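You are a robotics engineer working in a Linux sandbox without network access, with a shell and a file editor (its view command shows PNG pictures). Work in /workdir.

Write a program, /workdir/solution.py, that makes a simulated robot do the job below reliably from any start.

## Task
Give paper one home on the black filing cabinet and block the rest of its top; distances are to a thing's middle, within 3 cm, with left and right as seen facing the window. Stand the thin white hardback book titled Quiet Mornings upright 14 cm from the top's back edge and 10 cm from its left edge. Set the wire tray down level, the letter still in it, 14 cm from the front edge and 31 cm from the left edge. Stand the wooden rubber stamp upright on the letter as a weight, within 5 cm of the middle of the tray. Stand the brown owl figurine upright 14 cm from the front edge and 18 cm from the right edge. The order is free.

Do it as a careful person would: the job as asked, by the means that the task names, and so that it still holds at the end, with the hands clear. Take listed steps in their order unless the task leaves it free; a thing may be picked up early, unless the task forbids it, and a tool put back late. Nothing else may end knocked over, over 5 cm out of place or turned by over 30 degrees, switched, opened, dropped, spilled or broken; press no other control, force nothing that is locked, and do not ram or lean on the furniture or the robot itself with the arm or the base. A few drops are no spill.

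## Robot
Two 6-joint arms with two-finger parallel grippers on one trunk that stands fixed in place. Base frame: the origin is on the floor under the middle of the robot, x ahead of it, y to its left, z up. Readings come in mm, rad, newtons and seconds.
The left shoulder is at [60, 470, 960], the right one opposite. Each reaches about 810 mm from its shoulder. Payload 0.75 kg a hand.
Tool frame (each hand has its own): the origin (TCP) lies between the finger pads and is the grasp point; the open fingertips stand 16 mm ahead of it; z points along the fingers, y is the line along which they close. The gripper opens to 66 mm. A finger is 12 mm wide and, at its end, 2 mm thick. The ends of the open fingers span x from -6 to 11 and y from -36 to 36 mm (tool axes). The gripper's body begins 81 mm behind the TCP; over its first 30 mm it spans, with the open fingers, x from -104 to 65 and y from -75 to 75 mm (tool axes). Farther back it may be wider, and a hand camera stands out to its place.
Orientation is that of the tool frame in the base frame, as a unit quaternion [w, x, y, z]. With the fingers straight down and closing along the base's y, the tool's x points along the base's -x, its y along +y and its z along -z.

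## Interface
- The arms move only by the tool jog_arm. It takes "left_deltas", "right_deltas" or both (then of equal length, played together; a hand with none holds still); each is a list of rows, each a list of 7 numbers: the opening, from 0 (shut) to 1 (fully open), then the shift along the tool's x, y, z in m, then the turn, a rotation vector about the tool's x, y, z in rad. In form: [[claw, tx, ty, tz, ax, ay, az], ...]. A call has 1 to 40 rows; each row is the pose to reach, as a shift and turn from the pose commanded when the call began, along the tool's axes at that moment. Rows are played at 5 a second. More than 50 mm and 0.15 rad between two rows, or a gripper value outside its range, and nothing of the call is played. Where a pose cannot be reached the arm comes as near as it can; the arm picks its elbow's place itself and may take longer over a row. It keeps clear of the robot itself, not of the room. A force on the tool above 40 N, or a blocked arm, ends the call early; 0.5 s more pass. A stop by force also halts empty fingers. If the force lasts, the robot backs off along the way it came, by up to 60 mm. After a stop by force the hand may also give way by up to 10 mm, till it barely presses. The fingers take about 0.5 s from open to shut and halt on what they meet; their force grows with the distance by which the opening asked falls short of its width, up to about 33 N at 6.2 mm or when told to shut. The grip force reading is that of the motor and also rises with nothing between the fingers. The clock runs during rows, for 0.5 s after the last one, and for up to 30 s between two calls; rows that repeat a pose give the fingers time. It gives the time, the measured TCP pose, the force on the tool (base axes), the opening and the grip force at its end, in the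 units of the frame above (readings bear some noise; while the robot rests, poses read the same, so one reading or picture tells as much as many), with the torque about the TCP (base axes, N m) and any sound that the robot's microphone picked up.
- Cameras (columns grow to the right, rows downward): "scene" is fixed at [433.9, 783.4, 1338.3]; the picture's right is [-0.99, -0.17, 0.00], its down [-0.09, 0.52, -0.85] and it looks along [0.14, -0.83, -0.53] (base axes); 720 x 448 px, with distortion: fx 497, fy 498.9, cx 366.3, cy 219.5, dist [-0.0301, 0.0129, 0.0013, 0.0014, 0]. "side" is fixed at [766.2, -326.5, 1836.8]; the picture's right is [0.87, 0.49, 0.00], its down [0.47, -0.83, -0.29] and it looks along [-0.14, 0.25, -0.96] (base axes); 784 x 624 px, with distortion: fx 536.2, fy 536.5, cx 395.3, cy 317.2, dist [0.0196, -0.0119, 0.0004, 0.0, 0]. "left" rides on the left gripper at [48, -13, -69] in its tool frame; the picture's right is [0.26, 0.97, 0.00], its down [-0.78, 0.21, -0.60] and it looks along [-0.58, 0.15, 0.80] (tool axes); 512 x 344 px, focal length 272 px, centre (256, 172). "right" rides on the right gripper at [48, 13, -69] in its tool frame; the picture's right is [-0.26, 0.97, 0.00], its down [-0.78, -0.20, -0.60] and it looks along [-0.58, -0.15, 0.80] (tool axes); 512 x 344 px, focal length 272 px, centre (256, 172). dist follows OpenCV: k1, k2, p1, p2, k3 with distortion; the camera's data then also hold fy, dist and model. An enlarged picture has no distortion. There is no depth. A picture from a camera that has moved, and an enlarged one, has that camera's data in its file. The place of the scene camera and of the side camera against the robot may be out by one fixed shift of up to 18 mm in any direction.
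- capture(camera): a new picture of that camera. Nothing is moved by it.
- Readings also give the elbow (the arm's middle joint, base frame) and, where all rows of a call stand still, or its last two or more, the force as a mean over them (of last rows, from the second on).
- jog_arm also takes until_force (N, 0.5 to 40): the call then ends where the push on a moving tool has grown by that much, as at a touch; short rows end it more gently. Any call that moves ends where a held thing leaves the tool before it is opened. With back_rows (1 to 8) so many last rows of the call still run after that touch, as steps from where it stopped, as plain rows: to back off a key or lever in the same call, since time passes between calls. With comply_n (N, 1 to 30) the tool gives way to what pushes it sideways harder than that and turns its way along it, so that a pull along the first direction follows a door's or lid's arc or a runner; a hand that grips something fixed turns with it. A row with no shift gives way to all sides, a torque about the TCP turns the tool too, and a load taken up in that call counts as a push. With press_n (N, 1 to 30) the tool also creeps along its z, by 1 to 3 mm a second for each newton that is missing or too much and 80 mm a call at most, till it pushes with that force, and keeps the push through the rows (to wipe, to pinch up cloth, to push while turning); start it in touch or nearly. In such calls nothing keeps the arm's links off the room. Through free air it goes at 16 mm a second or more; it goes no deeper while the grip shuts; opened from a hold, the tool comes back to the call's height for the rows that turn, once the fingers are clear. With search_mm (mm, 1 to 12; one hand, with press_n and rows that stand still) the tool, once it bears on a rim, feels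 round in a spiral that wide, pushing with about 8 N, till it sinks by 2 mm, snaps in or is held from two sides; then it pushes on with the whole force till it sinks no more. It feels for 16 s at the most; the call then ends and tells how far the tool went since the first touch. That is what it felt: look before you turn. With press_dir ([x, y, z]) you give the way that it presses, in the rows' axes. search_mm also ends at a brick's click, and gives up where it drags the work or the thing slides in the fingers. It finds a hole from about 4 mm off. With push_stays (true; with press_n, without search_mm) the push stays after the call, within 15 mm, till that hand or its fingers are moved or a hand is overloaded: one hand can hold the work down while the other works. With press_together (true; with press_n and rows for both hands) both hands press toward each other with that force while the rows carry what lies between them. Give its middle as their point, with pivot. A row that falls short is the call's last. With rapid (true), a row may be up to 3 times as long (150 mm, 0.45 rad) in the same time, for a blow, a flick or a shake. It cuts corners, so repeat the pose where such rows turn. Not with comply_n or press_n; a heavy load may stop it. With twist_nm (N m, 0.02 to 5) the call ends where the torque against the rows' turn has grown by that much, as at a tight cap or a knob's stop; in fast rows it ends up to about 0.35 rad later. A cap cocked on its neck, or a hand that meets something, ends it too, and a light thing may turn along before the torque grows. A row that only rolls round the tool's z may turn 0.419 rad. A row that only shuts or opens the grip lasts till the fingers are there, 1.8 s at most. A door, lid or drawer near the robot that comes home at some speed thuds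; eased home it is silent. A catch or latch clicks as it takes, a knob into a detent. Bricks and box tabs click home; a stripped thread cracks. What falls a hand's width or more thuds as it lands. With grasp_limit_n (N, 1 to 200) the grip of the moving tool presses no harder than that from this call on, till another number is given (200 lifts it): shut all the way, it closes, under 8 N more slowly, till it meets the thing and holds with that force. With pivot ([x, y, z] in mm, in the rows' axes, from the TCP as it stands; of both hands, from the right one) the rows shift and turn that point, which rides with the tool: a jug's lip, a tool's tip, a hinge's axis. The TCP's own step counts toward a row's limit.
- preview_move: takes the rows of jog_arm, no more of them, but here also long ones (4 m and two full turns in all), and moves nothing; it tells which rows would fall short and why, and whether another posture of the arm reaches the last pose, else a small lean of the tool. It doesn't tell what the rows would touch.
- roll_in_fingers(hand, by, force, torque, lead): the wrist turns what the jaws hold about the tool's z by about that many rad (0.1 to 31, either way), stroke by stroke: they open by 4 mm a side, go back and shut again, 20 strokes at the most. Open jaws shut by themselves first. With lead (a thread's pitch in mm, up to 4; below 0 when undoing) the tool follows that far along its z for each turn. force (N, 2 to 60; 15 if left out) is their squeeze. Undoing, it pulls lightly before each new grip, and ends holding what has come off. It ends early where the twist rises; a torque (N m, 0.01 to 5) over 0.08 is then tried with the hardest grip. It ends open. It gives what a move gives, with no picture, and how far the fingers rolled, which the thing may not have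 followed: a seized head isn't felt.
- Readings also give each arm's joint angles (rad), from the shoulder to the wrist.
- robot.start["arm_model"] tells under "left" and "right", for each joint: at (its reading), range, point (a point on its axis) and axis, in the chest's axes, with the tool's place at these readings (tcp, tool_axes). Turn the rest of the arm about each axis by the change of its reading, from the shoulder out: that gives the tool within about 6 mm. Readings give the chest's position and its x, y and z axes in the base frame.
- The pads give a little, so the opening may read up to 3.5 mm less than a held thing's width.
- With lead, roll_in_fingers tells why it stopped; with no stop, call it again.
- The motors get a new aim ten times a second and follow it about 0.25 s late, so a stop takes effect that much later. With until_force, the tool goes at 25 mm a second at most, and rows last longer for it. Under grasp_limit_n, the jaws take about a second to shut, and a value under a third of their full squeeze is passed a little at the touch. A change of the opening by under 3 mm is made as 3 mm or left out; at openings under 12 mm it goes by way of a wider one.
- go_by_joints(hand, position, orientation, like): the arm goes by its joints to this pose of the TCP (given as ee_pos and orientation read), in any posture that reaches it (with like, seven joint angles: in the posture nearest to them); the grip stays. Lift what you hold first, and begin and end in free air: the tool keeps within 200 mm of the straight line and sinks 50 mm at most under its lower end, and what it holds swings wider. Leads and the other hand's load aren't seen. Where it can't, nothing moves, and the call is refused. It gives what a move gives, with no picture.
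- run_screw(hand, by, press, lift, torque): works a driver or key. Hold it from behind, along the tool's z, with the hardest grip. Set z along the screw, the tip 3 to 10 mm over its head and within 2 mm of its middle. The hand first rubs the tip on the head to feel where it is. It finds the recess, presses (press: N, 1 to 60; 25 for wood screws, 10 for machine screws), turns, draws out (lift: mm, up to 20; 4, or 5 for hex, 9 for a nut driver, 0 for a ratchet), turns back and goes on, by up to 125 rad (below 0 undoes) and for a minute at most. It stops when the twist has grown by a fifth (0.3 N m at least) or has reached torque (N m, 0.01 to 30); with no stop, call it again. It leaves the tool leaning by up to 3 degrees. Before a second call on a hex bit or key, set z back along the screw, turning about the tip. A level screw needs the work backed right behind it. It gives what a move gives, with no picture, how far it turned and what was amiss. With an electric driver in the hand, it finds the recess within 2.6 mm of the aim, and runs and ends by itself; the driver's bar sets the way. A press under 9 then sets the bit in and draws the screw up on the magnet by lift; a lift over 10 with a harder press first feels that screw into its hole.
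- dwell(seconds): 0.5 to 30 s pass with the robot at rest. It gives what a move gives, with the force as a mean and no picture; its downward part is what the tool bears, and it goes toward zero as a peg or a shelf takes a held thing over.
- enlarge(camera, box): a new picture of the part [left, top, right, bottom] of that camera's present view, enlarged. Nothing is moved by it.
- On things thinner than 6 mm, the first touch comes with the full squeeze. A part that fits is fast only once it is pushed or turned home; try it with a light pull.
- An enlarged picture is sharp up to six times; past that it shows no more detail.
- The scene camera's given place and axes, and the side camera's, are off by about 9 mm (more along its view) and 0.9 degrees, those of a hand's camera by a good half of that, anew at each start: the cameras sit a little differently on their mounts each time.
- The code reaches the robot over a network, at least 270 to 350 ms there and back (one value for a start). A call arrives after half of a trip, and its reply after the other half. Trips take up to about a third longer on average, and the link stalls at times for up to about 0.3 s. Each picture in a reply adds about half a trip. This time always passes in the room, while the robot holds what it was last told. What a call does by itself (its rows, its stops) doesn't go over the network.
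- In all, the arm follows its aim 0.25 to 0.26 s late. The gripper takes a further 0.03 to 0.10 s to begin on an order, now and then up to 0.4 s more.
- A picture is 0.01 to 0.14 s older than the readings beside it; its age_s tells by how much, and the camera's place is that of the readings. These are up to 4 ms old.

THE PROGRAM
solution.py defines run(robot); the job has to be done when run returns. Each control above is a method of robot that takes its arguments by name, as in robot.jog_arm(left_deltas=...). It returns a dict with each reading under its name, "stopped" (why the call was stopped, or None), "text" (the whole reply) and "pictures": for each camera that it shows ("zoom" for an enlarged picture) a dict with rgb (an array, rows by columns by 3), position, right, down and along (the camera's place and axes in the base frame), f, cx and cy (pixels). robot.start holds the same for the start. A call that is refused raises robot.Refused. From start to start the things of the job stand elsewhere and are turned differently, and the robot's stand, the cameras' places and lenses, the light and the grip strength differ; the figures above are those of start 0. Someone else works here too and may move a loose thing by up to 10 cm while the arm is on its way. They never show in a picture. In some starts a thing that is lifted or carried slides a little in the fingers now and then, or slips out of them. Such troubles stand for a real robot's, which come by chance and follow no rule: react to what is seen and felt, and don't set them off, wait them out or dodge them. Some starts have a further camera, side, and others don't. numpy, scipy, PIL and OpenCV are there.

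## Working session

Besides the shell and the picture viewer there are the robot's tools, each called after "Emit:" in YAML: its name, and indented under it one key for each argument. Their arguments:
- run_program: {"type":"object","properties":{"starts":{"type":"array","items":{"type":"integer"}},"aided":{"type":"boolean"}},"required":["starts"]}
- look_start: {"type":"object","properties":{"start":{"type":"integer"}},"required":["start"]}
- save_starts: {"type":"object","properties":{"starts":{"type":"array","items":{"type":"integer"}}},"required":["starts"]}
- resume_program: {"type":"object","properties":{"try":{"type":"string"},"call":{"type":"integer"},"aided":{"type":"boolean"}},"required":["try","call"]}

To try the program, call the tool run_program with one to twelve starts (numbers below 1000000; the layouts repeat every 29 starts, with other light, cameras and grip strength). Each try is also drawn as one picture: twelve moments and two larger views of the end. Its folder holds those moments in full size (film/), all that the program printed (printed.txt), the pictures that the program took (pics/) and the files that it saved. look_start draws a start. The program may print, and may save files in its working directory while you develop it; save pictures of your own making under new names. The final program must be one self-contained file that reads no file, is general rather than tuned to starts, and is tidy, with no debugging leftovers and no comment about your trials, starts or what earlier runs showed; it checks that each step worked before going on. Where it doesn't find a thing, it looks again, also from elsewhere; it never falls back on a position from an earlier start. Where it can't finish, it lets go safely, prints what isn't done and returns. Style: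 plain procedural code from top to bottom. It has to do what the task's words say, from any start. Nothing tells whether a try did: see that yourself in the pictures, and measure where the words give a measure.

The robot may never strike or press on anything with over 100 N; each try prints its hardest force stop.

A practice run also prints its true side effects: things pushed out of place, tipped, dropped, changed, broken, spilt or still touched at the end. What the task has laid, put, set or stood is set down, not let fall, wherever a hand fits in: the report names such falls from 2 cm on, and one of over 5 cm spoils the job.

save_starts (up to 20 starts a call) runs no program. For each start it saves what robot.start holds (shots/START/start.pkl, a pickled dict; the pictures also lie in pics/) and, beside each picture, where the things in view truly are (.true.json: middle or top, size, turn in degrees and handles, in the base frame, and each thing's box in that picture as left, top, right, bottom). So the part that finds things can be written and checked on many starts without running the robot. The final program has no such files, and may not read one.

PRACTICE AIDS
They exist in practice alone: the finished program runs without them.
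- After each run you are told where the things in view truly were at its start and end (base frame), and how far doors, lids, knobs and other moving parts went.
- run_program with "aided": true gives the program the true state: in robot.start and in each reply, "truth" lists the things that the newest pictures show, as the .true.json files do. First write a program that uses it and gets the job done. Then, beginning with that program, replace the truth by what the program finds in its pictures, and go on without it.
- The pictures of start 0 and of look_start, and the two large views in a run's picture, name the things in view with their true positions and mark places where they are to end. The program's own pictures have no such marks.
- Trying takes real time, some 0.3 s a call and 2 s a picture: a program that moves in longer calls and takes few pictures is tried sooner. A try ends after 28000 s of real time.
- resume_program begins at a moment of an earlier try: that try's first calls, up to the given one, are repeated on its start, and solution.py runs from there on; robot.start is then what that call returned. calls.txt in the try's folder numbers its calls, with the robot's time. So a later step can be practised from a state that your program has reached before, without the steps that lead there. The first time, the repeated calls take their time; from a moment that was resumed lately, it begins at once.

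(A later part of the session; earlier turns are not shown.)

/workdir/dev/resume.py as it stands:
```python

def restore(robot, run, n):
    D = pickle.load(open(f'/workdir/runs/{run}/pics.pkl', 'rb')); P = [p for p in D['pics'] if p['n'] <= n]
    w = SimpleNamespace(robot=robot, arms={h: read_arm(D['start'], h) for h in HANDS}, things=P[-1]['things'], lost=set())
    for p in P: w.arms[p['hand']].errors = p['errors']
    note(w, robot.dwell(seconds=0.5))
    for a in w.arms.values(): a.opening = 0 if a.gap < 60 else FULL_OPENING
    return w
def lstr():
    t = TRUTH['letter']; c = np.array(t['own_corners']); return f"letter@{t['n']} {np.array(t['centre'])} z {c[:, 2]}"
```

View /workdir/view/a.png

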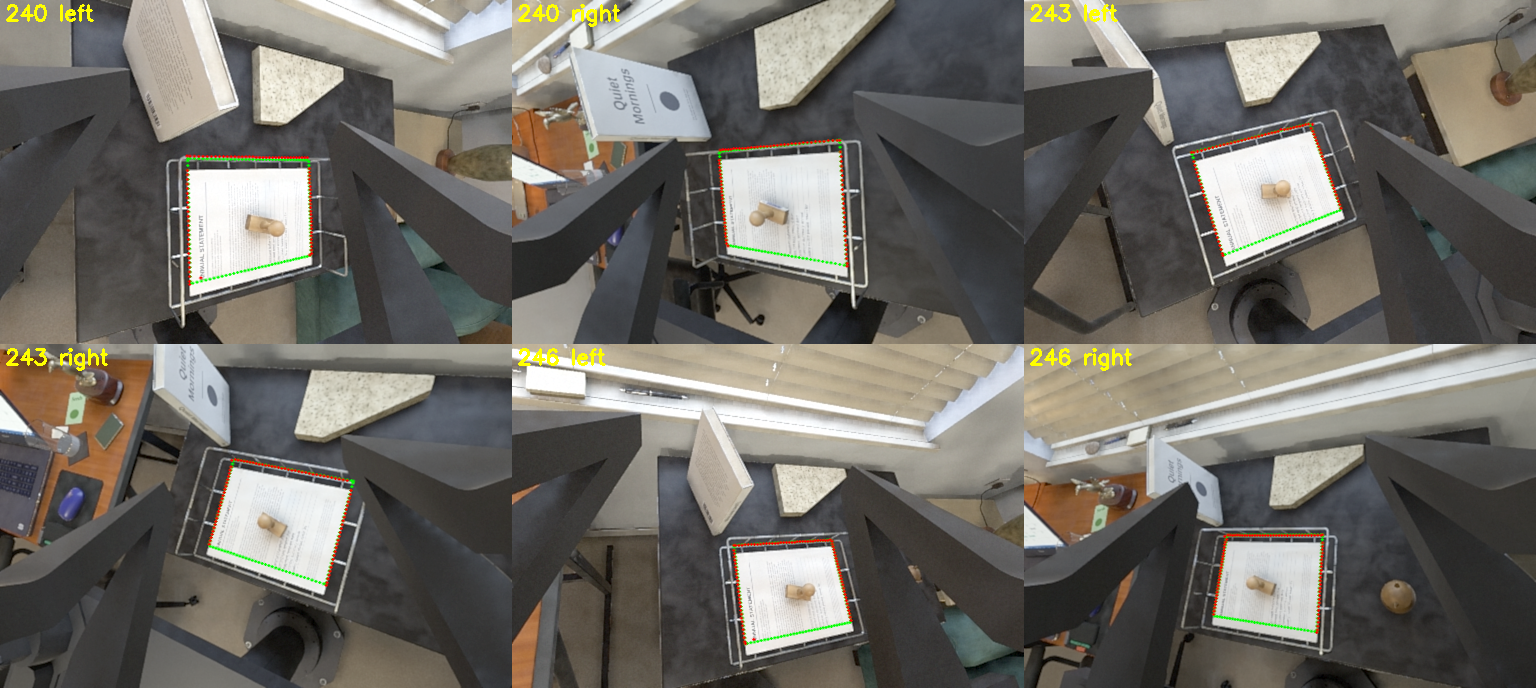

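```bash
cd /workdir; wc -l dev/p*.py dev/dbg.py dev/resume.py; ls dev runs | head -120
```

```text
  189 dev/p1.py
  236 dev/p2.py
  145 dev/p3.py
  144 dev/p4.py
  345 dev/p5.py
   54 dev/dbg.py
   10 dev/resume.py
 1123 total
dev:
build.sh
cal.py
cal_true.pkl
campose.pkl
dbg.py
e4.py
e5.py
e6.py
e7.py
exp1.py
exp2.py
exp3.py
fing.py
g1.py
g2.py
gt.py
kin.py
lay.py
layouts.pkl
lg.sh
load.py
o1
o2
old3
p1.py
p2.py
p3.py
p4.py
p5.py
resume.py
show.py
sil.pkl
t0.py
t1.py
t10.py
t11.py
t12.py
t13.py
t14.py
t15.py
t16.py
t2.py
t20.py
t21.py
t22.py
t23.py
t24.py
t25.py
t26.py
t27.py
t28.py
t29.py
t3.py
t30.py
t31.py
t32.py
t4.py
t5.py
t6.py
t7.py
t8.py
t9.py
vis.py

runs:
003_start0
004_start15
004_start3
004_start5
005_start0
005_start11
005_start2
006_start0
006_start11
007_start0
007_start10
007_start11
007_start13
007_start14
007_start16
007_start17
007_start2
007_start26
007_start28
007_start3
007_start8
008_start2
009_start2
010_start15
010_start2
011_start2
012_start2
013_start2
014_start0
014_start12
014_start13
014_start3
015_start0
016_start0
016_start12
016_start13
016_start3
017_start0
017_start12
017_start13
017_start16
017_start26
017_start3
```

```bash
cd /workdir/dev; cat p1.py p2.py
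```

```text
from types import SimpleNamespace

import cv2
import numpy as np
from scipy.spatial import ConvexHull
from scipy.spatial.transform import Rotation

# Lengths are in mm, angles in rad, and a pose is a 4 x 4 matrix in the base frame.
HANDS = ("left", "right")
JOINTS = [0, 1, 3, 4, 5, 6]  # the readings' third joint is a fixed dummy
UP = np.array([0.0, 0.0, 1.0])
FULL_OPENING = 66.0
JOINT_LAG = np.array([0.003, 0.006, 0.002, 0.003, 0.003, 0.002])  # friction keeps a joint this far behind its aim,
LAG_PER_LOAD = np.array([0, 0.0018, 0.0013, 0, 0, 0])  # and this much more for each N m that it bears
TURN_ROUND = np.array([0.002, 0.003, 0.008, 0.002, 0.002, 0.002])  # the move over which the lag is built up
JOINT_GIVE = np.array([0, 0.005, 0.004, 0.01, 0.01, 0])  # each N m of a held weight bends a joint this far
# What an arm's readings may be out by, and the usual size of each of these errors.
OFFSETS, SAGS, CAMERA_TURN, CAMERA_SHIFT, BASE_TILT, BASE_SHIFT = np.split(np.arange(20), [6, 9, 12, 15, 17])
ERROR_SPREAD = np.array([0.015] * 3 + [0.05] * 3 + [0.002, 0.003, 0.006] + [0.012] * 3 + [6.0] * 3 + [0.007] * 2 + [5.0] * 3)


class Trouble(Exception):
    """A step did not work."""


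# ---------------------------------------------------------------- poses and kinematics

def pose(position=(0, 0, 0), turn=(0, 0, 0)):
    T = np.eye(4)
    T[:3, :3] = cv2.Rodrigues(np.array(turn, float))[0]
    T[:3, 3] = position
    return T


def turn_of(T):
    return Rotation.from_matrix(T[:3, :3]).as_rotvec()


def yaw_of(T):
    return np.arctan2(T[1, 0], T[0, 0])


def apply(T, points):
    return np.asarray(points, float) @ T[:3, :3].T + T[:3, 3]


def inv(T):
    return np.linalg.inv(T)


def length(v):
    return np.linalg.norm(v, axis=-1)


def wrap(angle):
    return (angle + np.pi) % (2 * np.pi) - np.pi


def blend(A, B, part):
    """The pose that lies this part of the way from A to B."""
    T = pose(turn=part * turn_of(B @ inv(A))) @ A
    T[:3, 3] = A[:3, 3] + part * (B[:3, 3] - A[:3, 3])
    return T


def given_camera(picture):
    """A camera's pose as the robot gives it: x right, y down, z along."""
    axes = np.transpose([picture["right"], picture["down"], picture["along"]])
    return pose(picture["position"], Rotation.from_matrix(axes).as_rotvec())


def read_arm(start, hand):
    """The arm's joint axes and tool pose in the base frame, at the start's joint readings."""
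    model = start["arm_model"][hand]
    chest = pose(start["chest position"], Rotation.from_matrix(np.transpose(start["chest axes"])).as_rotvec())
    axes = np.array(model["axis"])[JOINTS] @ chest[:3, :3].T
    tool = chest @ pose(model["tcp"], Rotation.from_matrix(np.transpose(model["tool_axes"])).as_rotvec())
    return SimpleNamespace(
        at=np.array(model["at"])[JOINTS], limits=np.array(model["range"])[JOINTS],
        points=apply(chest, np.array(model["point"])[JOINTS]), axes=axes / length(axes)[:, None],
        tool=tool, mount=inv(tool) @ given_camera(start["pictures"][hand]), errors=np.zeros(len(ERROR_SPREAD)),
        opening=FULL_OPENING, side=np.zeros(6), weight=0.0)


def forward(arm, q):
    """The tool's pose, and a point on each joint's axis and its direction, at joint angles q."""
    T, points, axes = np.eye(4), [], []
    for point, axis, angle in zip(arm.points, arm.axes, q - arm.at):
        points.append(apply(T, point))
        axes.append(T[:3, :3] @ axis)
        step = pose(turn=axis * angle)
        step[:3, 3] = point - step[:3, :3] @ point
        T = T @ step
    return T @ arm.tool, np.array(points), np.array(axes)


def gravity_load(arm, q):
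    """Rough torques (N m) of the arm's own weight on the shoulder, elbow and wrist."""
    tool, points, axes = forward(arm, q)
    middles = np.array([points[1] + points[2], points[2] + points[4], points[4] + tool[:3, 3]]) / 2
    return np.array([axes[j] @ np.cross(np.sum(middles[k:] - points[j], axis=0), -0.008 * UP)
                     for k, j in enumerate((1, 2, 4))])


def true_forward(arm, q):
    """As forward, but for where the arm really is when its joints read q."""
    angles = q + arm.errors[OFFSETS]
    angles[[1, 2, 4]] += arm.errors[SAGS] * gravity_load(arm, q)
    tool, points, axes = forward(arm, angles)
    base = pose(arm.points[0] + arm.errors[BASE_SHIFT], (*arm.errors[BASE_TILT], 0)) @ pose(-arm.points[0])
    return base @ tool, apply(base, points), axes @ base[:3, :3].T


def true_tool(arm):
    return true_forward(arm, arm.q)[0]


# ---------------------------------------------------------------- motion

def note(w, reply):
    """Keep the readings of a reply."""
    for hand, arm in w.arms.items():
        arm.q = np.array(reply[hand + "_joint angles"])[JOINTS]
        arm.gap = reply[hand + "_opening"]
        arm.force = np.array(reply[hand + "_wrist_force"])
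    return reply["stopped"]


def lead(arm, q, side, weight):
    """How far beyond q the soft joints must be aimed, against friction on this side and a held weight (N)."""
    tool, points, axes = forward(arm, q)
    held = np.sum(axes * np.cross(tool[:3, 3] - points, weight * UP), axis=1) / 1000
    load = np.abs(held)
    load[[1, 2, 4]] += np.abs(gravity_load(arm, q))
    return side * (JOINT_LAG + load * LAG_PER_LOAD) + held * JOINT_GIVE


def play(w, aims):
    """Aim the arms at equally long lists of joint angles, of which the first is the present aim; tell of a stop."""
    aims = {hand: [forward(w.arms[hand], q)[0] for q in each] for hand, each in aims.items()}
    rows = {hand: poses[:1] for hand, poses in aims.items()}
    for k in range(1, min(map(len, aims.values()))):
        steps = [inv(poses[k - 1]) @ poses[k] for poses in aims.values()]
        parts = int(max(max(length(T[:3, 3]) / 48, length(turn_of(T)) / 0.14) for T in steps)) + 1
        for hand, poses in aims.items():
            rows[hand] += [blend(poses[k - 1], poses[k], (i + 1) / parts) for i in range(parts)]
    for first in range(0, min(map(len, rows.values())) - 1, 40):
        deltas = {}
        for hand, poses in rows.items():
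            steps = [inv(poses[first]) @ T for T in poses[first + 1:first + 41]]
            claw = w.arms[hand].opening / FULL_OPENING
            deltas[hand + "_deltas"] = [[claw, *(T[:3, 3] / 1000).tolist(), *turn_of(T).tolist()] for T in steps]
        stopped = note(w, w.robot.jog_arm(**deltas))
        if stopped:
            for hand in aims:  # a stop sets the aim to where the arm is
                w.arms[hand].side, w.arms[hand].weight = np.zeros(6), 0.0
            return stopped
    return None


def run_through(w, paths):
    """Run the arms through equally long lists of joint angles; tell of a stop."""
    aims = {}
    for hand, path in paths.items():
        arm = w.arms[hand]
        aims[hand] = [arm.q + lead(arm, arm.q, arm.side, arm.weight)]
        for q, step in zip(path, np.diff([arm.q, *path], axis=0)):
            arm.side = np.clip(arm.side + np.clip(step / TURN_ROUND, -0.6, 0.6), -1, 1)
            if abs(path[-1][2] - arm.q[2]) < 0.003:  # the friction of both then reads as the least force
                arm.side[2] = arm.side[1]
            aims[hand].append(q + lead(arm, q, arm.side, arm.weight))
    return play(w, aims)


def eased(count):
    part = np.arange(1, count + 1) / count
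    return part * part * (3 - 2 * part)


def bear(w, hands, weight):
    """Let the resting arms share this weight (N), and take the strain of friction out of their joints."""
    aims = {}
    for hand in hands:
        arm = w.arms[hand]
        before = lead(arm, arm.q, arm.side, arm.weight)
        arm.side, arm.weight = np.zeros(6), weight / len(hands)
        aims[hand] = arm.q + np.linspace(before, lead(arm, arm.q, arm.side, arm.weight), 5)
    if play(w, aims):
        raise Trouble("a resting arm was stopped")


# ---------------------------------------------------------------- shapes

def grid(*axes):
    return np.stack(np.meshgrid(*axes, indexing="ij"), axis=-1).reshape(-1, len(axes))


def steps_to(limit, step):
    return np.arange(-int(limit / step), int(limit / step) + 1) * step


def block(half_x, half_y, bottom, top):
    return np.array([(i * half_x, j * half_y, z) for i in (-1, 1) for j in (-1, 1) for z in (bottom, top)], float)


def turned(profile):
    """The corners of a round body, from its (radius, height) profile."""
    angles = np.arange(24) * np.pi / 12
    return np.array([(r * np.cos(a), r * np.sin(a), z) for r, z in profile for a in angles])


def spread_along(a, b, spacing):
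    """Points spread over a line, each with the stretch of the line that it stands for."""
    count = max(1, round(length(b - a) / spacing))
    return [(a + (k + 0.5) / count * (b - a), (b - a) / count) for k in range(count)]


def solid(pieces, channel, spacing, lowest=-np.inf):
    """A shape of convex pieces that stands out by being higher in this channel of a picture."""
    samples, planes = [], []
    for corners in pieces:
        hull = ConvexHull(corners)
        planes.append(np.unique(hull.equations.round(5), axis=0))
        for face, neighbours in enumerate(hull.neighbors):
            for other in neighbours[neighbours > face]:
                normals = hull.equations[[face, other], :3]
                a, b = corners[np.intersect1d(hull.simplices[face], hull.simplices[other])]
                if normals[0] @ normals[1] < 0.9999:
                    samples += [(point, step, *normals) for point, step in spread_along(a, b, spacing) if point[2] > lowest]
    points, steps, first, second = np.transpose(samples, (1, 0, 2))
    return SimpleNamespace(points=points, steps=steps, faces=(first, second), planes=planes, channel=channel)


def wirework(lines, spacing):
    """A shape of thin bright wires."""
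    samples = [sample for a, b in np.array(lines, float) for sample in spread_along(a, b, spacing)]
    points, steps = np.transpose(samples, (1, 0, 2))
    return SimpleNamespace(points=points, steps=steps, faces=None, planes=[], channel="light")


def finger_corners(gap):
    """The corners of the two fingers in the tool frame."""
    return [np.array([(x, side * (gap / 2 + y), z) for x, y, z in FINGER]) for side in (-1, 1)]


FINGER = [(8.4, -0.15, 16), (-1.2, -0.15, 16), (8.4, 2.5, 16), (-1.2, 2.5, 16),
          (17.6, 7.7, -60), (-29.3, 7.7, -60), (23.1, 37.5, -60), (-29.3, 37.5, -60)]
TOP_HEIGHT, TOP_DEPTH, TOP_WIDTH = 780.0, 510.0, 790.0
BOOK_DEPTH, BOOK_THICKNESS, BOOK_HEIGHT = 160.0, 22.0, 246.0
TRAY_X, TRAY_Y, RIM_HEIGHT, TRAY_FLOOR = 122.0, 172.5, 75.0, 4.5  # to the middle of the wires; the front is open
KNOB_HEIGHT, KNOB_RADIUS = 63.0, 15.0
OWL_NECK = 78.0
SHAPES = {
    "cabinet": solid([block(TOP_DEPTH / 2, TOP_WIDTH / 2, -300, -2)], "dark", 12, -100),
    "book": solid([block(BOOK_DEPTH / 2, BOOK_THICKNESS / 2, 0, BOOK_HEIGHT)], "light", 6),
    "letter": solid([block(108, 139.7, -0.2, 0)], "light", 8),
    "tray": wirework(
        [[(-TRAY_X + 10, y, z), (TRAY_X - 10, y, z)] for y in (-TRAY_Y, TRAY_Y) for z in (TRAY_FLOOR, RIM_HEIGHT)]
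        + [[(x, -TRAY_Y + 10, z), (x, TRAY_Y - 10, z)]
           for x, z in ((TRAY_X, RIM_HEIGHT), (TRAY_X, TRAY_FLOOR), (-TRAY_X, TRAY_FLOOR))]
        + [[(x, y, 12), (x, y, RIM_HEIGHT - 8)] for x in (-TRAY_X, -40, 40) for y in (-TRAY_Y, TRAY_Y)], 8),
    "stamp": solid([block(31, 15, 1, 20), turned([(9.3, 16), (6.2, 54)]),
                    turned([(KNOB_RADIUS * np.sin(a), KNOB_HEIGHT + KNOB_RADIUS * np.cos(a))
                            for a in np.linspace(0.2, 2.7, 9)])], "warm", 4),
    "owl": solid([turned([(26, 0), (26, 7), (20, 9)]), turned([(18.5, 5), (30, 37), (27.5, 62), (20.5, 77)]),
                  turned([(21.8, 69), (24, 87.5), (13, 99), (3, 102)])], "warm", 4),
}
TRAY_SPACE = solid([block(TRAY_X + 15, TRAY_Y + 15, -10, RIM_HEIGHT + 8)], "light", 50)
HAND_BODY = np.vstack([grid(np.linspace(-104, 65, 8), np.linspace(-75, 75, 7), [-81, -111]),
                       grid([35, 72], [-35, 0, 35], [-58]), grid([-130, 60], [-40, 0, 40], [-140]),
                       grid([-40, 40], [-40, 40], [-170, -200, -230])])
HAND_SPACE = solid([HAND_BODY, np.vstack(finger_corners(FULL_OPENING))], "dark", 50)


# ---------------------------------------------------------------- pictures

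def develop(w, hand, picture):
    """Prepare a hand camera's picture for measuring."""
    arm = w.arms[hand]
    red, green, blue = cv2.split(cv2.GaussianBlur(np.float32(picture["rgb"]), (0, 0), 0.7))
    light = (red + green + blue) / 3 + 12
    unlit = np.minimum(cv2.morphologyEx(red, cv2.MORPH_OPEN, np.ones((7, 7))), 1.8 * np.percentile(red, 35) + 8)
    return SimpleNamespace(
        hand=hand, q=arm.q, load=gravity_load(arm, arm.q), fingers=finger_corners(arm.gap), rgb=picture["rgb"],
        mount=inv(forward(arm, arm.q)[0]) @ given_camera(picture), shake=np.zeros(6), doubt=1.0, edges={},
        other_hand=[(HAND_SPACE, true_tool(other)) for other in w.arms.values() if other is not arm],
        f=picture["f"], centre=np.array([picture["cx"], picture["cy"]]) - 0.5, size=np.array(light.shape[::-1]),
        channels={"light": light, "dark": -unlit, "warm": red - blue})


def locate(w, pic):
    """Set a picture's tool and camera pose from the arm's calibration, and mask the fingers in it."""
    arm = w.arms[pic.hand]
    tool, pic.points, pic.axes = true_forward(arm, pic.q)
    pic.tool = tool @ pose(pic.shake[3:], pic.shake[:3])
    pic.camera = pic.tool @ pic.mount @ pose(arm.errors[CAMERA_SHIFT], arm.errors[CAMERA_TURN])
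    pic.clear = np.zeros(pic.size[::-1], np.uint8)
    pic.clear[3:-3, 3:-3] = 1
    for corners in pic.fingers:
        hull = cv2.convexHull(np.int32(pixels(pic, apply(pic.tool, corners))))
        cv2.fillConvexPoly(pic.clear, hull, 0)
        cv2.polylines(pic.clear, [hull], True, 0, 11)
    return pic


def pixels(pic, points):
    seen = (points - pic.camera[:3, 3]) @ pic.camera[:3, :3]
    return pic.centre + pic.f * seen[..., :2] / np.maximum(seen[..., 2:], 1.0)


def look_up(image, spots, *layer):
    """An image's values at these pixels; those outside it take the value of its border."""
    return image[(*layer, np.clip(spots[..., 1] + 0.5, 0, image.shape[-2] - 1).astype(int),
                  np.clip(spots[..., 0] + 0.5, 0, image.shape[-1] - 1).astype(int))]


def behind(shape, eye, points):
    """Which points the shape hides from the eye; all in the shape's own frame."""
    hidden = np.zeros(len(points), bool)
    for planes in shape.planes:
        height = planes[:, :3] @ eye + planes[:, 3] + 0.6
        rate = (points - eye) @ planes[:, :3].T
        cut = -height / np.where(np.abs(rate) < 1e-9, 1e-9, rate)
        enter, leave = np.where(rate < 0, cut, 0).max(1), np.where(rate >= 0, cut, 1).min(1)
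        hidden |= enter < leave
    return hidden


def outline(shape, T, pic, blockers=()):
    """The visible outline of a shape at pose T: points, inward normals in the picture, and lengths in pixels."""
    eye = apply(inv(T), pic.camera[:3, 3])
    points, steps = shape.points, shape.steps
    inward = np.cross(steps, points - eye)
    if shape.faces:
        facing = [np.sum(normals * (eye - points), axis=1) > 0 for normals in shape.faces]
        chosen = np.flatnonzero(facing[0] != facing[1])
        chosen = chosen[~behind(shape, eye, 2 * points[chosen] - eye)]
        inward *= -np.sign(np.sum(inward * sum(shape.faces), axis=1, keepdims=True))
        points, steps, inward = points[chosen], steps[chosen], inward[chosen]
    points, steps, inward = apply(T, points), steps @ T[:3, :3].T, inward @ T[:3, :3].T
    keep = (points - pic.camera[:3, 3]) @ pic.camera[:3, 2] > 20
    for other, place in [*blockers, *pic.other_hand]:
        keep &= ~behind(other, apply(inv(place), pic.camera[:3, 3]), apply(inv(place), points))
    points, steps, normals = points[keep], steps[keep], inward[keep] @ pic.camera[:3, :2]
    spans = length(pixels(pic, points + steps / 2) - pixels(pic, points - steps / 2))
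    return points, normals / (length(normals)[:, None] + 1e-9), spans


def edge_maps(pic, channel, slack):
    """For 16 directions, how near each pixel is to an edge at which the channel rises that way."""
    if (channel, slack) not in pic.edges:
        image, light = (cv2.GaussianBlur(pic.channels[each], (0, 0), 1.0) for each in (channel, "light"))
        dx, dy = cv2.Sobel(image, cv2.CV_32F, 1, 0) / 8, cv2.Sobel(image, cv2.CV_32F, 0, 1) / 8
        strength, angle = np.minimum(np.hypot(dx, dy) / light / 0.06, 1) ** 2 * pic.clear, np.arctan2(dy, dx)
        maps = []
        for k in range(16):
            near = np.float32(strength * np.clip((np.cos(angle - k * np.pi / 8) - 0.85) / 0.11, 0, 1))
            near = cv2.GaussianBlur(cv2.dilate(near, np.ones((slack, slack))), (0, 0), slack / 3)
            maps.append((near - 0.7 * cv2.blur(near, (61, 61))) * pic.clear)
        pic.edges = {(channel, slack): np.int8(100 * np.array(maps))}
    return pic.edges[channel, slack]


def match(pic, shape, T, moves, slack, blockers=()):
    """For each move (in the base frame) of the shape from T: its outline's length on edges, and its length in view."""
    points, normals, spans = outline(shape, T, pic, blockers)
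    stride = len(spans) // 40 + 1
    points, normals, spans = points[::stride], normals[::stride], np.float32(np.minimum(spans[::stride], 8) * stride)
    points = np.float32(np.vstack([points.T, np.ones(len(points))]))
    lens = np.array([[pic.f, 0, pic.centre[0], 0], [0, pic.f, pic.centre[1], 0], [0, 0, 1, 0]]) @ inv(pic.camera)
    directions = np.round(np.arctan2(normals[:, 1], normals[:, 0]) * 8 / np.pi).astype(int) % 16
    lengths = []
    for some in np.array_split(moves, len(moves) // 4000 + 1):
        seen = np.float32(lens @ some) @ points
        spots = np.moveaxis(seen[:, :2] / np.maximum(seen[:, 2:], 1), 1, 2)
        lengths.append([look_up(edge_maps(pic, shape.channel, slack), spots, directions) @ spans / 100, look_up(pic.clear, spots) @ spans])
    return np.hstack(lengths)


def measure(pic, shape, T, reach, blockers=()):
    """Find the edges within reach (pixels) of a shape's outline."""
    points, normals, spans = outline(shape, T, pic, blockers)
    spots = pixels(pic, points)
    keep = look_up(pic.clear, spots) > 0
    points, normals, spans, spots = points[keep], normals[keep], np.minimum(spans[keep], 8), spots[keep]
    found, shifts, contrast = np.zeros(len(points), bool), np.zeros(len(points)), np.zeros(len(points))
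    if len(points):
        distance = np.median(length(points - pic.camera[:3, 3]))
        half = 2 if shape.faces else max(4, round(9 * pic.f / distance))  # half the edge's or wire's width, in half pixels
        offsets = np.arange(-2 * reach - half - 1, 2 * reach + half + 2) / 2
        line = spots[:, None] + offsets[:, None] * normals[:, None]
        across = normals[:, None, ::-1] * [1, -1]
        profile, light = (np.mean([cv2.remap(pic.channels[each], np.float32(line + k * across), None, cv2.INTER_LINEAR,
                                             borderMode=cv2.BORDER_REPLICATE) for k in (-1.5, 0, 1.5)], axis=0)
                          for each in (shape.channel, "light"))
        before, middle, after = profile[:, :-2 * half], profile[:, half:-half], profile[:, 2 * half:]
        rise = after - before if shape.faces else middle - (before + after) / 2 - np.abs(after - before) / 4
        low, peak, high, offsets = rise[:, :-2], rise[:, 1:-1], rise[:, 2:], offsets[half + 1:-half - 1]
        contrasts = peak / light[:, half + 1:-half - 1] * (peak >= np.maximum(low, high))
        best = np.arange(len(points)), np.argmax(contrasts * np.exp(-0.5 * (offsets / reach) ** 2), axis=1)
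        contrast = contrasts[best]
        found = contrast > 0.06
        shifts = offsets[best[1]] + 0.25 * (low - high)[best] / np.minimum((low - 2 * peak + high)[best], -1e-9)
    return SimpleNamespace(
        points=apply(inv(T), points[found]), spots=(spots + shifts[:, None] * normals)[found], normals=normals[found],
        weights=(spans / 8 * np.minimum(contrast / 0.25, 1))[found],
        in_view=spans.sum(), on_edge=spans[found & (np.abs(shifts) < 1.5 + reach / 4)].sum())


def misfit(pic, marks, T):
    """How far (pixels) the marks lie off the outline, and how that changes with a small turn and shift of the shape."""
    points = apply(T, marks.points)
    seen = apply(inv(pic.camera), points)
    slope = np.column_stack([marks.normals, -np.sum(marks.normals * seen[:, :2], axis=1) / seen[:, 2]])
    slope = (slope * pic.f / seen[:, 2:]) @ pic.camera[:3, :3].T
    return np.sum((pixels(pic, points) - marks.spots) * marks.normals, axis=1), np.hstack([np.cross(points, slope), slope])


def screws(axes, points):
    """As columns, the motions (turn, shift of the origin) of turning about these axes through these points."""
    return np.hstack([axes, np.cross(points, axes)]).T


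def slides(axes):
    return np.hstack([np.zeros_like(axes), axes]).T
```

```bash
cd /workdir/dev; cat p3.py p4.py
```

```text
# ---------------------------------------------------------------- fitting the shapes to the pictures

AHEAD = pose((620, 0, TOP_HEIGHT))  # the middle of the space in which the cabinet is looked for
YAW_RANGE = {"cabinet": 0.06, "book": 1.5, "letter": 0.75, "tray": 0.75, "stamp": 1.5, "owl": 0.0}  # how far to search either way
SHAKE_SPREAD = np.array([0.003] * 3 + [1.2] * 3)  # what the calibration leaves unexplained in one picture


def freedoms(name, T):
    """As columns, the ways in which a thing can lie differently: on a level top, or any way if it is in the air."""
    if name != "letter" and T[2, 3] > TOP_HEIGHT + 10:
        return np.hstack([slides(np.eye(3)), screws(np.eye(3), T[None, :3, 3])])
    shifts = slides(np.eye(3)[:3 if name == "letter" else 2])
    return shifts if name == "owl" else np.hstack([shifts, screws(UP[None], T[None, :3, 3])])


def error_motions(pic):
    """As columns, how the camera moves with each of the arm's errors."""
    joints, axes = screws(pic.axes, pic.points), pic.camera[:3, :3].T
    return np.hstack([joints, joints[:, [1, 2, 4]] * pic.load, screws(axes, pic.camera[None, :3, 3]), slides(axes),
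                      screws(np.eye(3)[:2], pic.points[:1]), slides(np.eye(3))])


def moved(T, motion):
    """The pose T after a small motion (turn, shift of the origin)."""
    return pose(T[:3, 3] + motion[3:] + np.cross(motion[:3], T[:3, 3]), turn_of(pose(turn=motion[:3]) @ T))


def blockers_of(w, name):
    """The shapes that may hide a thing's outline, with their poses."""
    shapes = SHAPES | {"tray": TRAY_SPACE} if name == "cabinet" else SHAPES
    return [(shapes[other], T) for other, T in w.things.items() if other not in (name, "cabinet", "letter")]


def fit(w, pics, free, reaches, silhouettes=()):
    """Adjust the free things' poses till their outlines lie on the edges; with silhouettes, the arms' errors too."""
    columns, count = {}, 0
    sizes = [(name, freedoms(name, w.things[name]).shape[1]) for name in free] + [(k, 6) for k in range(len(pics))]
    for key, size in sizes + [(pic.hand, len(ERROR_SPREAD)) for pic in silhouettes]:
        columns[key], count = np.arange(count, count + size), count + size
    for reach in reaches:
        normal, gradient = np.zeros((count, count)), np.zeros(count)

        def add(keys, slopes, misses, weights):
            index = np.concatenate([columns[key] for key in keys])
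            normal[np.ix_(index, index)] += slopes.T @ (slopes * weights[:, None])
            gradient[index] += slopes.T @ (misses * weights)

        def add_outline(pic, shape, T, blockers, motions):
            marks = measure(pic, shape, T, reach, blockers)
            misses, slopes = misfit(pic, marks, T)
            weights = marks.weights / (1 + (misses / (0.3 * reach)) ** 2) / (0.5 + 0.15 * reach) ** 2
            add(motions, slopes @ np.hstack(list(motions.values())), misses, weights)

        for k, pic in enumerate(pics):
            axes = pic.tool[:3, :3].T
            camera = {k: -np.hstack([screws(axes, pic.tool[None, :3, 3]), slides(axes)])}
            if silhouettes:
                camera[pic.hand] = -error_motions(pic)
            for name, T in w.things.items():
                own = {name: freedoms(name, T)} if name in free else {}
                add_outline(pic, SHAPES[name], T, blockers_of(w, name), camera | own)
            add([k], np.eye(6), pic.shake, (pic.doubt * SHAKE_SPREAD) ** -2)
        for pic in silhouettes:
            on_mount = np.isin(np.arange(len(ERROR_SPREAD)), [CAMERA_TURN, CAMERA_SHIFT])
            add_outline(pic, pic.shape, pic.tool, (), {pic.hand: -error_motions(pic) * on_mount})
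            add([pic.hand], np.eye(len(ERROR_SPREAD)), w.arms[pic.hand].errors, ERROR_SPREAD ** -2)
        for name in free:
            slopes = freedoms(name, w.things[name])
            add([name], np.eye(slopes.shape[1]), np.zeros(slopes.shape[1]), np.where(slopes[:3].any(axis=0), 0.2, 20.0) ** -2)
        step = -np.linalg.solve(normal, gradient)
        for name in free:
            w.things[name] = moved(w.things[name], freedoms(name, w.things[name]) @ step[columns[name]])
        for pic in silhouettes:
            w.arms[pic.hand].errors += step[columns[pic.hand]]
        for k, pic in enumerate(pics):
            pic.shake += step[columns[k]]
        for pic in [*pics, *silhouettes]:
            locate(w, pic)


def poses(positions, turns):
    """Many poses at once."""
    T = np.tile(np.eye(4), (max(len(positions), len(turns)), 1, 1))
    T[:, :3, :3], T[:, :3, 3] = Rotation.from_rotvec(turns).as_matrix(), positions
    return T


def finger_silhouette(w, pics):
    """One picture of a hand's fingers, which are all that stays dark in all its pictures; sets the camera's shift by it."""
    pic = SimpleNamespace(**vars(pics[0]))
    pic.shape, pic.fingers, pic.shake, pic.edges = solid(pic.fingers, "dark", 1.5, -25), [], np.zeros(6), {}
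    light = np.max([each.channels["light"] for each in pics], axis=0)
    pic.channels = {"light": light, "dark": -light}
    locate(w, pic)
    shifts = grid(*[steps_to(18, 1.5)] * 3)
    scores = match(pic, pic.shape, pic.tool, poses(-shifts @ pic.camera[:3, :3].T, np.zeros((1, 3))), 7)[0]
    w.arms[pic.hand].errors[CAMERA_SHIFT] = shifts[scores.argmax()]
    return locate(w, pic)


def find_cabinet(w, pics):
    """Search at once for the cabinet's top ahead of the robot and for the errors of both wrists."""
    places = poses(grid(steps_to(120, 20), steps_to(180, 20), [0]), np.zeros((1, 3)))
    errors = grid(*[steps_to(0.1, 0.025)] * 3)
    scores = {hand: np.zeros((len(places), len(errors))) for hand in HANDS}
    for pic in pics:
        undo = np.eye(4)
        for axis, point, angles in zip(pic.axes[3:], pic.points[3:], errors.T):
            undo = pose(point) @ poses(np.zeros((1, 3)), -angles[:, None] * axis) @ pose(-point) @ undo
        scores[pic.hand] += match(pic, SHAPES["cabinet"], AHEAD, (undo @ places[:, None]).reshape(-1, 4, 4), 13)[0].reshape(len(places), -1)
    best = sum(score.max(axis=1) for score in scores.values()).argmax()
    w.things["cabinet"] = places[best] @ AHEAD
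    for hand, score in scores.items():
        w.arms[hand].errors[OFFSETS[3:]] = errors[score[best].argmax()]
    for pic in pics:
        locate(w, pic)


def search(w, name, pics, middle, extent, slack):
    """Put a thing where, within this extent of the middle, its outline lies best on the pictures' edges."""
    shape, step = SHAPES[name], 0.8 * slack + 1
    fine_yaws = steps_to(min(YAW_RANGE[name], 0.19), step / length(shape.points[:, :2]).max())
    small = poses(*np.hsplit(grid(steps_to(52, step), steps_to(52, step), [0], [0], [0], fine_yaws), 2))
    best = (-np.inf, None)
    for x, y, yaw in grid(steps_to(extent[0] + 50, 100), steps_to(extent[1] + 50, 100), steps_to(YAW_RANGE[name], 0.35)):
        T = middle @ pose((x, y, 0), (0, 0, yaw))
        moves = pose(T[:3, 3]) @ small @ pose(-T[:3, 3])
        on_edge, in_view = sum(match(pic, shape, T, moves, slack, blockers_of(w, name)) for pic in pics)
        scores = on_edge / np.sqrt(in_view + 100)
        twin = {"owl": "stamp", "stamp": "owl"}.get(name)
        if twin in w.things:
            scores[length((moves @ T - w.things[twin])[:, :2, 3]) < 45] = -1
        if scores.max() > best[0]:
            best = (scores.max(), moves[scores.argmax()] @ T)
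    w.things[name] = best[1]
    return best[0]


def support(w, name, pics):
    """The share of a thing's visible outline that lies on edges, and that outline's length in pixels."""
    marks = [measure(pic, SHAPES[name], w.things[name], 3, blockers_of(w, name)) for pic in pics]
    in_view = sum(each.in_view for each in marks)
    return sum(each.on_edge for each in marks) / (in_view + 1), in_view


# ---------------------------------------------------------------- reach and room

WRIST = (0, 0, -200)  # in the tool frame
OBSTACLES = SHAPES | {"tray": solid([block(TRAY_X + 3, 3, 0, RIM_HEIGHT + 3) + (0, y, 0) for y in (-TRAY_Y, TRAY_Y)]
                                    + [block(3, TRAY_Y, 0, RIM_HEIGHT + 3) + (TRAY_X, 0, 0)], "light", 50)}


def aim(point, heading, pitch, roll=0.0):
    """A tool pose whose fingers point this way and this far below level; with no roll, the camera is underneath."""
    return pose(point, (0, 0, heading)) @ pose(turn=(0, np.pi / 2 + pitch, 0)) @ pose(turn=(0, 0, roll))


def bearing(arm, point):
    """The direction of a point as seen from the arm's shoulder."""
    return np.arctan2(point[1] - arm.points[0][1], point[0] - arm.points[0][0])


def solve(arm, T, near=None):
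    """The joint readings that put the true tool at T, with the elbow up and the wrist bent; None if out of reach."""
    wrist = apply(T, WRIST)
    if length(wrist - arm.points[1]) > 600:
        return None
    q = np.array([bearing(arm, wrist) * arm.axes[0][2], 0.3, 1.0, 0.0, 1.0, 0.0]) if near is None else np.array(near)
    for _ in range(40):
        tool, points, axes = true_forward(arm, q)
        shift, turn = wrist - apply(tool, WRIST), turn_of(T @ inv(tool))
        if length(shift) < 0.05 and length(turn) < 3e-4:
            inside = np.all((q > arm.limits[:, 0] + 0.025) & (q < arm.limits[:, 1] - 0.025)) and q[4] > 0.2
            return q if inside else None
        slopes = np.hstack([np.cross(axes, apply(tool, WRIST) - points) / 300, axes]).T
        step = np.linalg.solve(slopes.T @ slopes + 1e-4 * np.eye(6), slopes.T @ np.hstack([shift / 300, turn]))
        q = q + step / max(1, 2 * np.abs(step[:3]).max(), np.abs(step[3:]).max())
        if q[4] < 0:
            q[3:] = q[3] + np.pi, -q[4], q[5] + np.pi
        q = wrap(q)
    return None


def distance_to(name, T, points):
    """About how far the nearest of the points is from the thing at pose T."""
    points = apply(inv(T), points)
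    return min((points @ planes[:, :3].T + planes[:, 3]).max(axis=1).min() for planes in OBSTACLES[name].planes)


def room(w, hand, q, things, gripped=None):
    """How far the hand and forearm stay from the top, the window and the things; the fingers may touch the gripped one."""
    arm = w.arms[hand]
    tool, joints, _ = true_forward(arm, q)
    body = np.vstack([apply(tool, HAND_BODY), np.linspace(joints[2], joints[4], 8) - 35 * UP])
    corners = np.vstack(finger_corners(FULL_OPENING)).reshape(4, 4, 3)
    fingers = apply(tool, np.linspace(corners[::2], corners[1::2], 6).reshape(-1, 3))
    both = np.vstack([body, fingers])
    on_top = apply(inv(things["cabinet"]), both)
    gaps = [on_top[:, 2].min() - 10, body[:, 2].min() - TOP_HEIGHT - 12, TOP_DEPTH / 2 + 20 - on_top[:, 0].max()]
    return min(gaps + [distance_to(name, T, body if name == gripped else both)
                       for name, T in things.items() if name not in ("cabinet", "letter")])


def stretch(arm, tool):
    """How far the wrist is from the shoulder."""
    return length(apply(tool, WRIST) - arm.points[1])


def move(w, lay_paths):
    """Run the paths that lay_paths gives from where the arms are. On a stretched arm friction alone can read as a
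    force that stops it; only then is the move taken up again."""
    for _ in range(8):
        paths = lay_paths()
        weight = sum(w.arms[hand].weight for hand in paths)
        stopped = run_through(w, paths)
        if not stopped:
            return
        if "force" not in stopped or max(stretch(w.arms[hand], true_tool(w.arms[hand])) for hand in paths) < 480:
            break
        bear(w, paths, weight)
    raise Trouble(f"an arm was {stopped}")


def travel(w, goals):
    """Swing the empty hands to these joint angles, over the things if these are in the way."""
    def lay_paths():
        count = int(max(np.max(np.abs(q - w.arms[hand].q) / [0.05, 0.04, 0.06, 0.1, 0.1, 0.1]) for hand, q in goals.items())) + 6
        arch = np.outer(np.sin(np.pi * np.arange(1, count + 1) / count), [0, -1, 0, 0, 0, 0])
        paths = {}
        for hand, goal in goals.items():
            paths[hand] = w.arms[hand].q + np.outer(eased(count), goal - w.arms[hand].q)
            if "cabinet" in w.things:
                paths[hand] = max((paths[hand] + rise * arch for rise in (0, 0.1, 0.2, 0.35, 0.5)),
                                  key=lambda path: sum(min(room(w, hand, q, w.things), 35) for q in path))
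        return paths

    move(w, lay_paths)


def glide(w, goals, speed=40.0):
    """Move the tools in straight lines to these poses, at about this many mm a second."""
    def lay_paths():
        starts = {hand: true_tool(w.arms[hand]) for hand in goals}
        steps = [inv(starts[hand]) @ T for hand, T in goals.items()]
        count = int(max(length(T[:3, 3]) + 200 * length(turn_of(T)) for T in steps) * 5 / speed) + 6
        paths = {hand: [w.arms[hand].q] for hand in goals}
        for hand, path in paths.items():
            for part in eased(count):
                path.append(solve(w.arms[hand], blend(starts[hand], goals[hand], part), path[-1]))
                if path[-1] is None:
                    raise Trouble(f"the {hand} hand cannot reach along its way")
        return {hand: path[1:] for hand, path in paths.items()}

    move(w, lay_paths)


def settle(w, goals, within=2.0, speed=40.0):
    """Glide to these poses, and make up for what the soft joints leave of the move."""
    for _ in range(5):
        if max(length((true_tool(w.arms[hand]) - T)[:3, 3]) for hand, T in goals.items()) > within:
            glide(w, goals, speed)


def heights(w, hands):
    return np.array([true_tool(w.arms[hand])[2, 3] for hand in hands])


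def touch_down(w, hands, drop):
    """Lower the hands by about this much in short steps, till what they hold stands and they no longer follow."""
    standing, behind_aim = heights(w, hands) - drop, np.zeros(len(hands))
    for _ in range(25):
        before = heights(w, hands)
        if (before - standing).max() < -4 or np.all(behind_aim > 9 + 2 * np.maximum(before - standing - 3, 0)):
            break
        glide(w, {hand: pose(-6 * UP) @ true_tool(w.arms[hand]) for hand in hands})
        behind_aim = np.maximum(behind_aim + heights(w, hands) - (before - 6), 0)


def set_fingers(w, hands, opening, rows=4):
    """Bring the fingers to this opening in even steps, with the arms at rest."""
    deltas = {}
    for hand in hands:
        arm = w.arms[hand]
        openings = np.clip(np.linspace(arm.gap, opening, rows + 1)[1:], 0, FULL_OPENING)
        deltas[hand + "_deltas"] = [[float(each / FULL_OPENING), 0, 0, 0, 0, 0, 0] for each in [*openings, opening, opening]]
        arm.opening = opening
    note(w, w.robot.jog_arm(**deltas))
```

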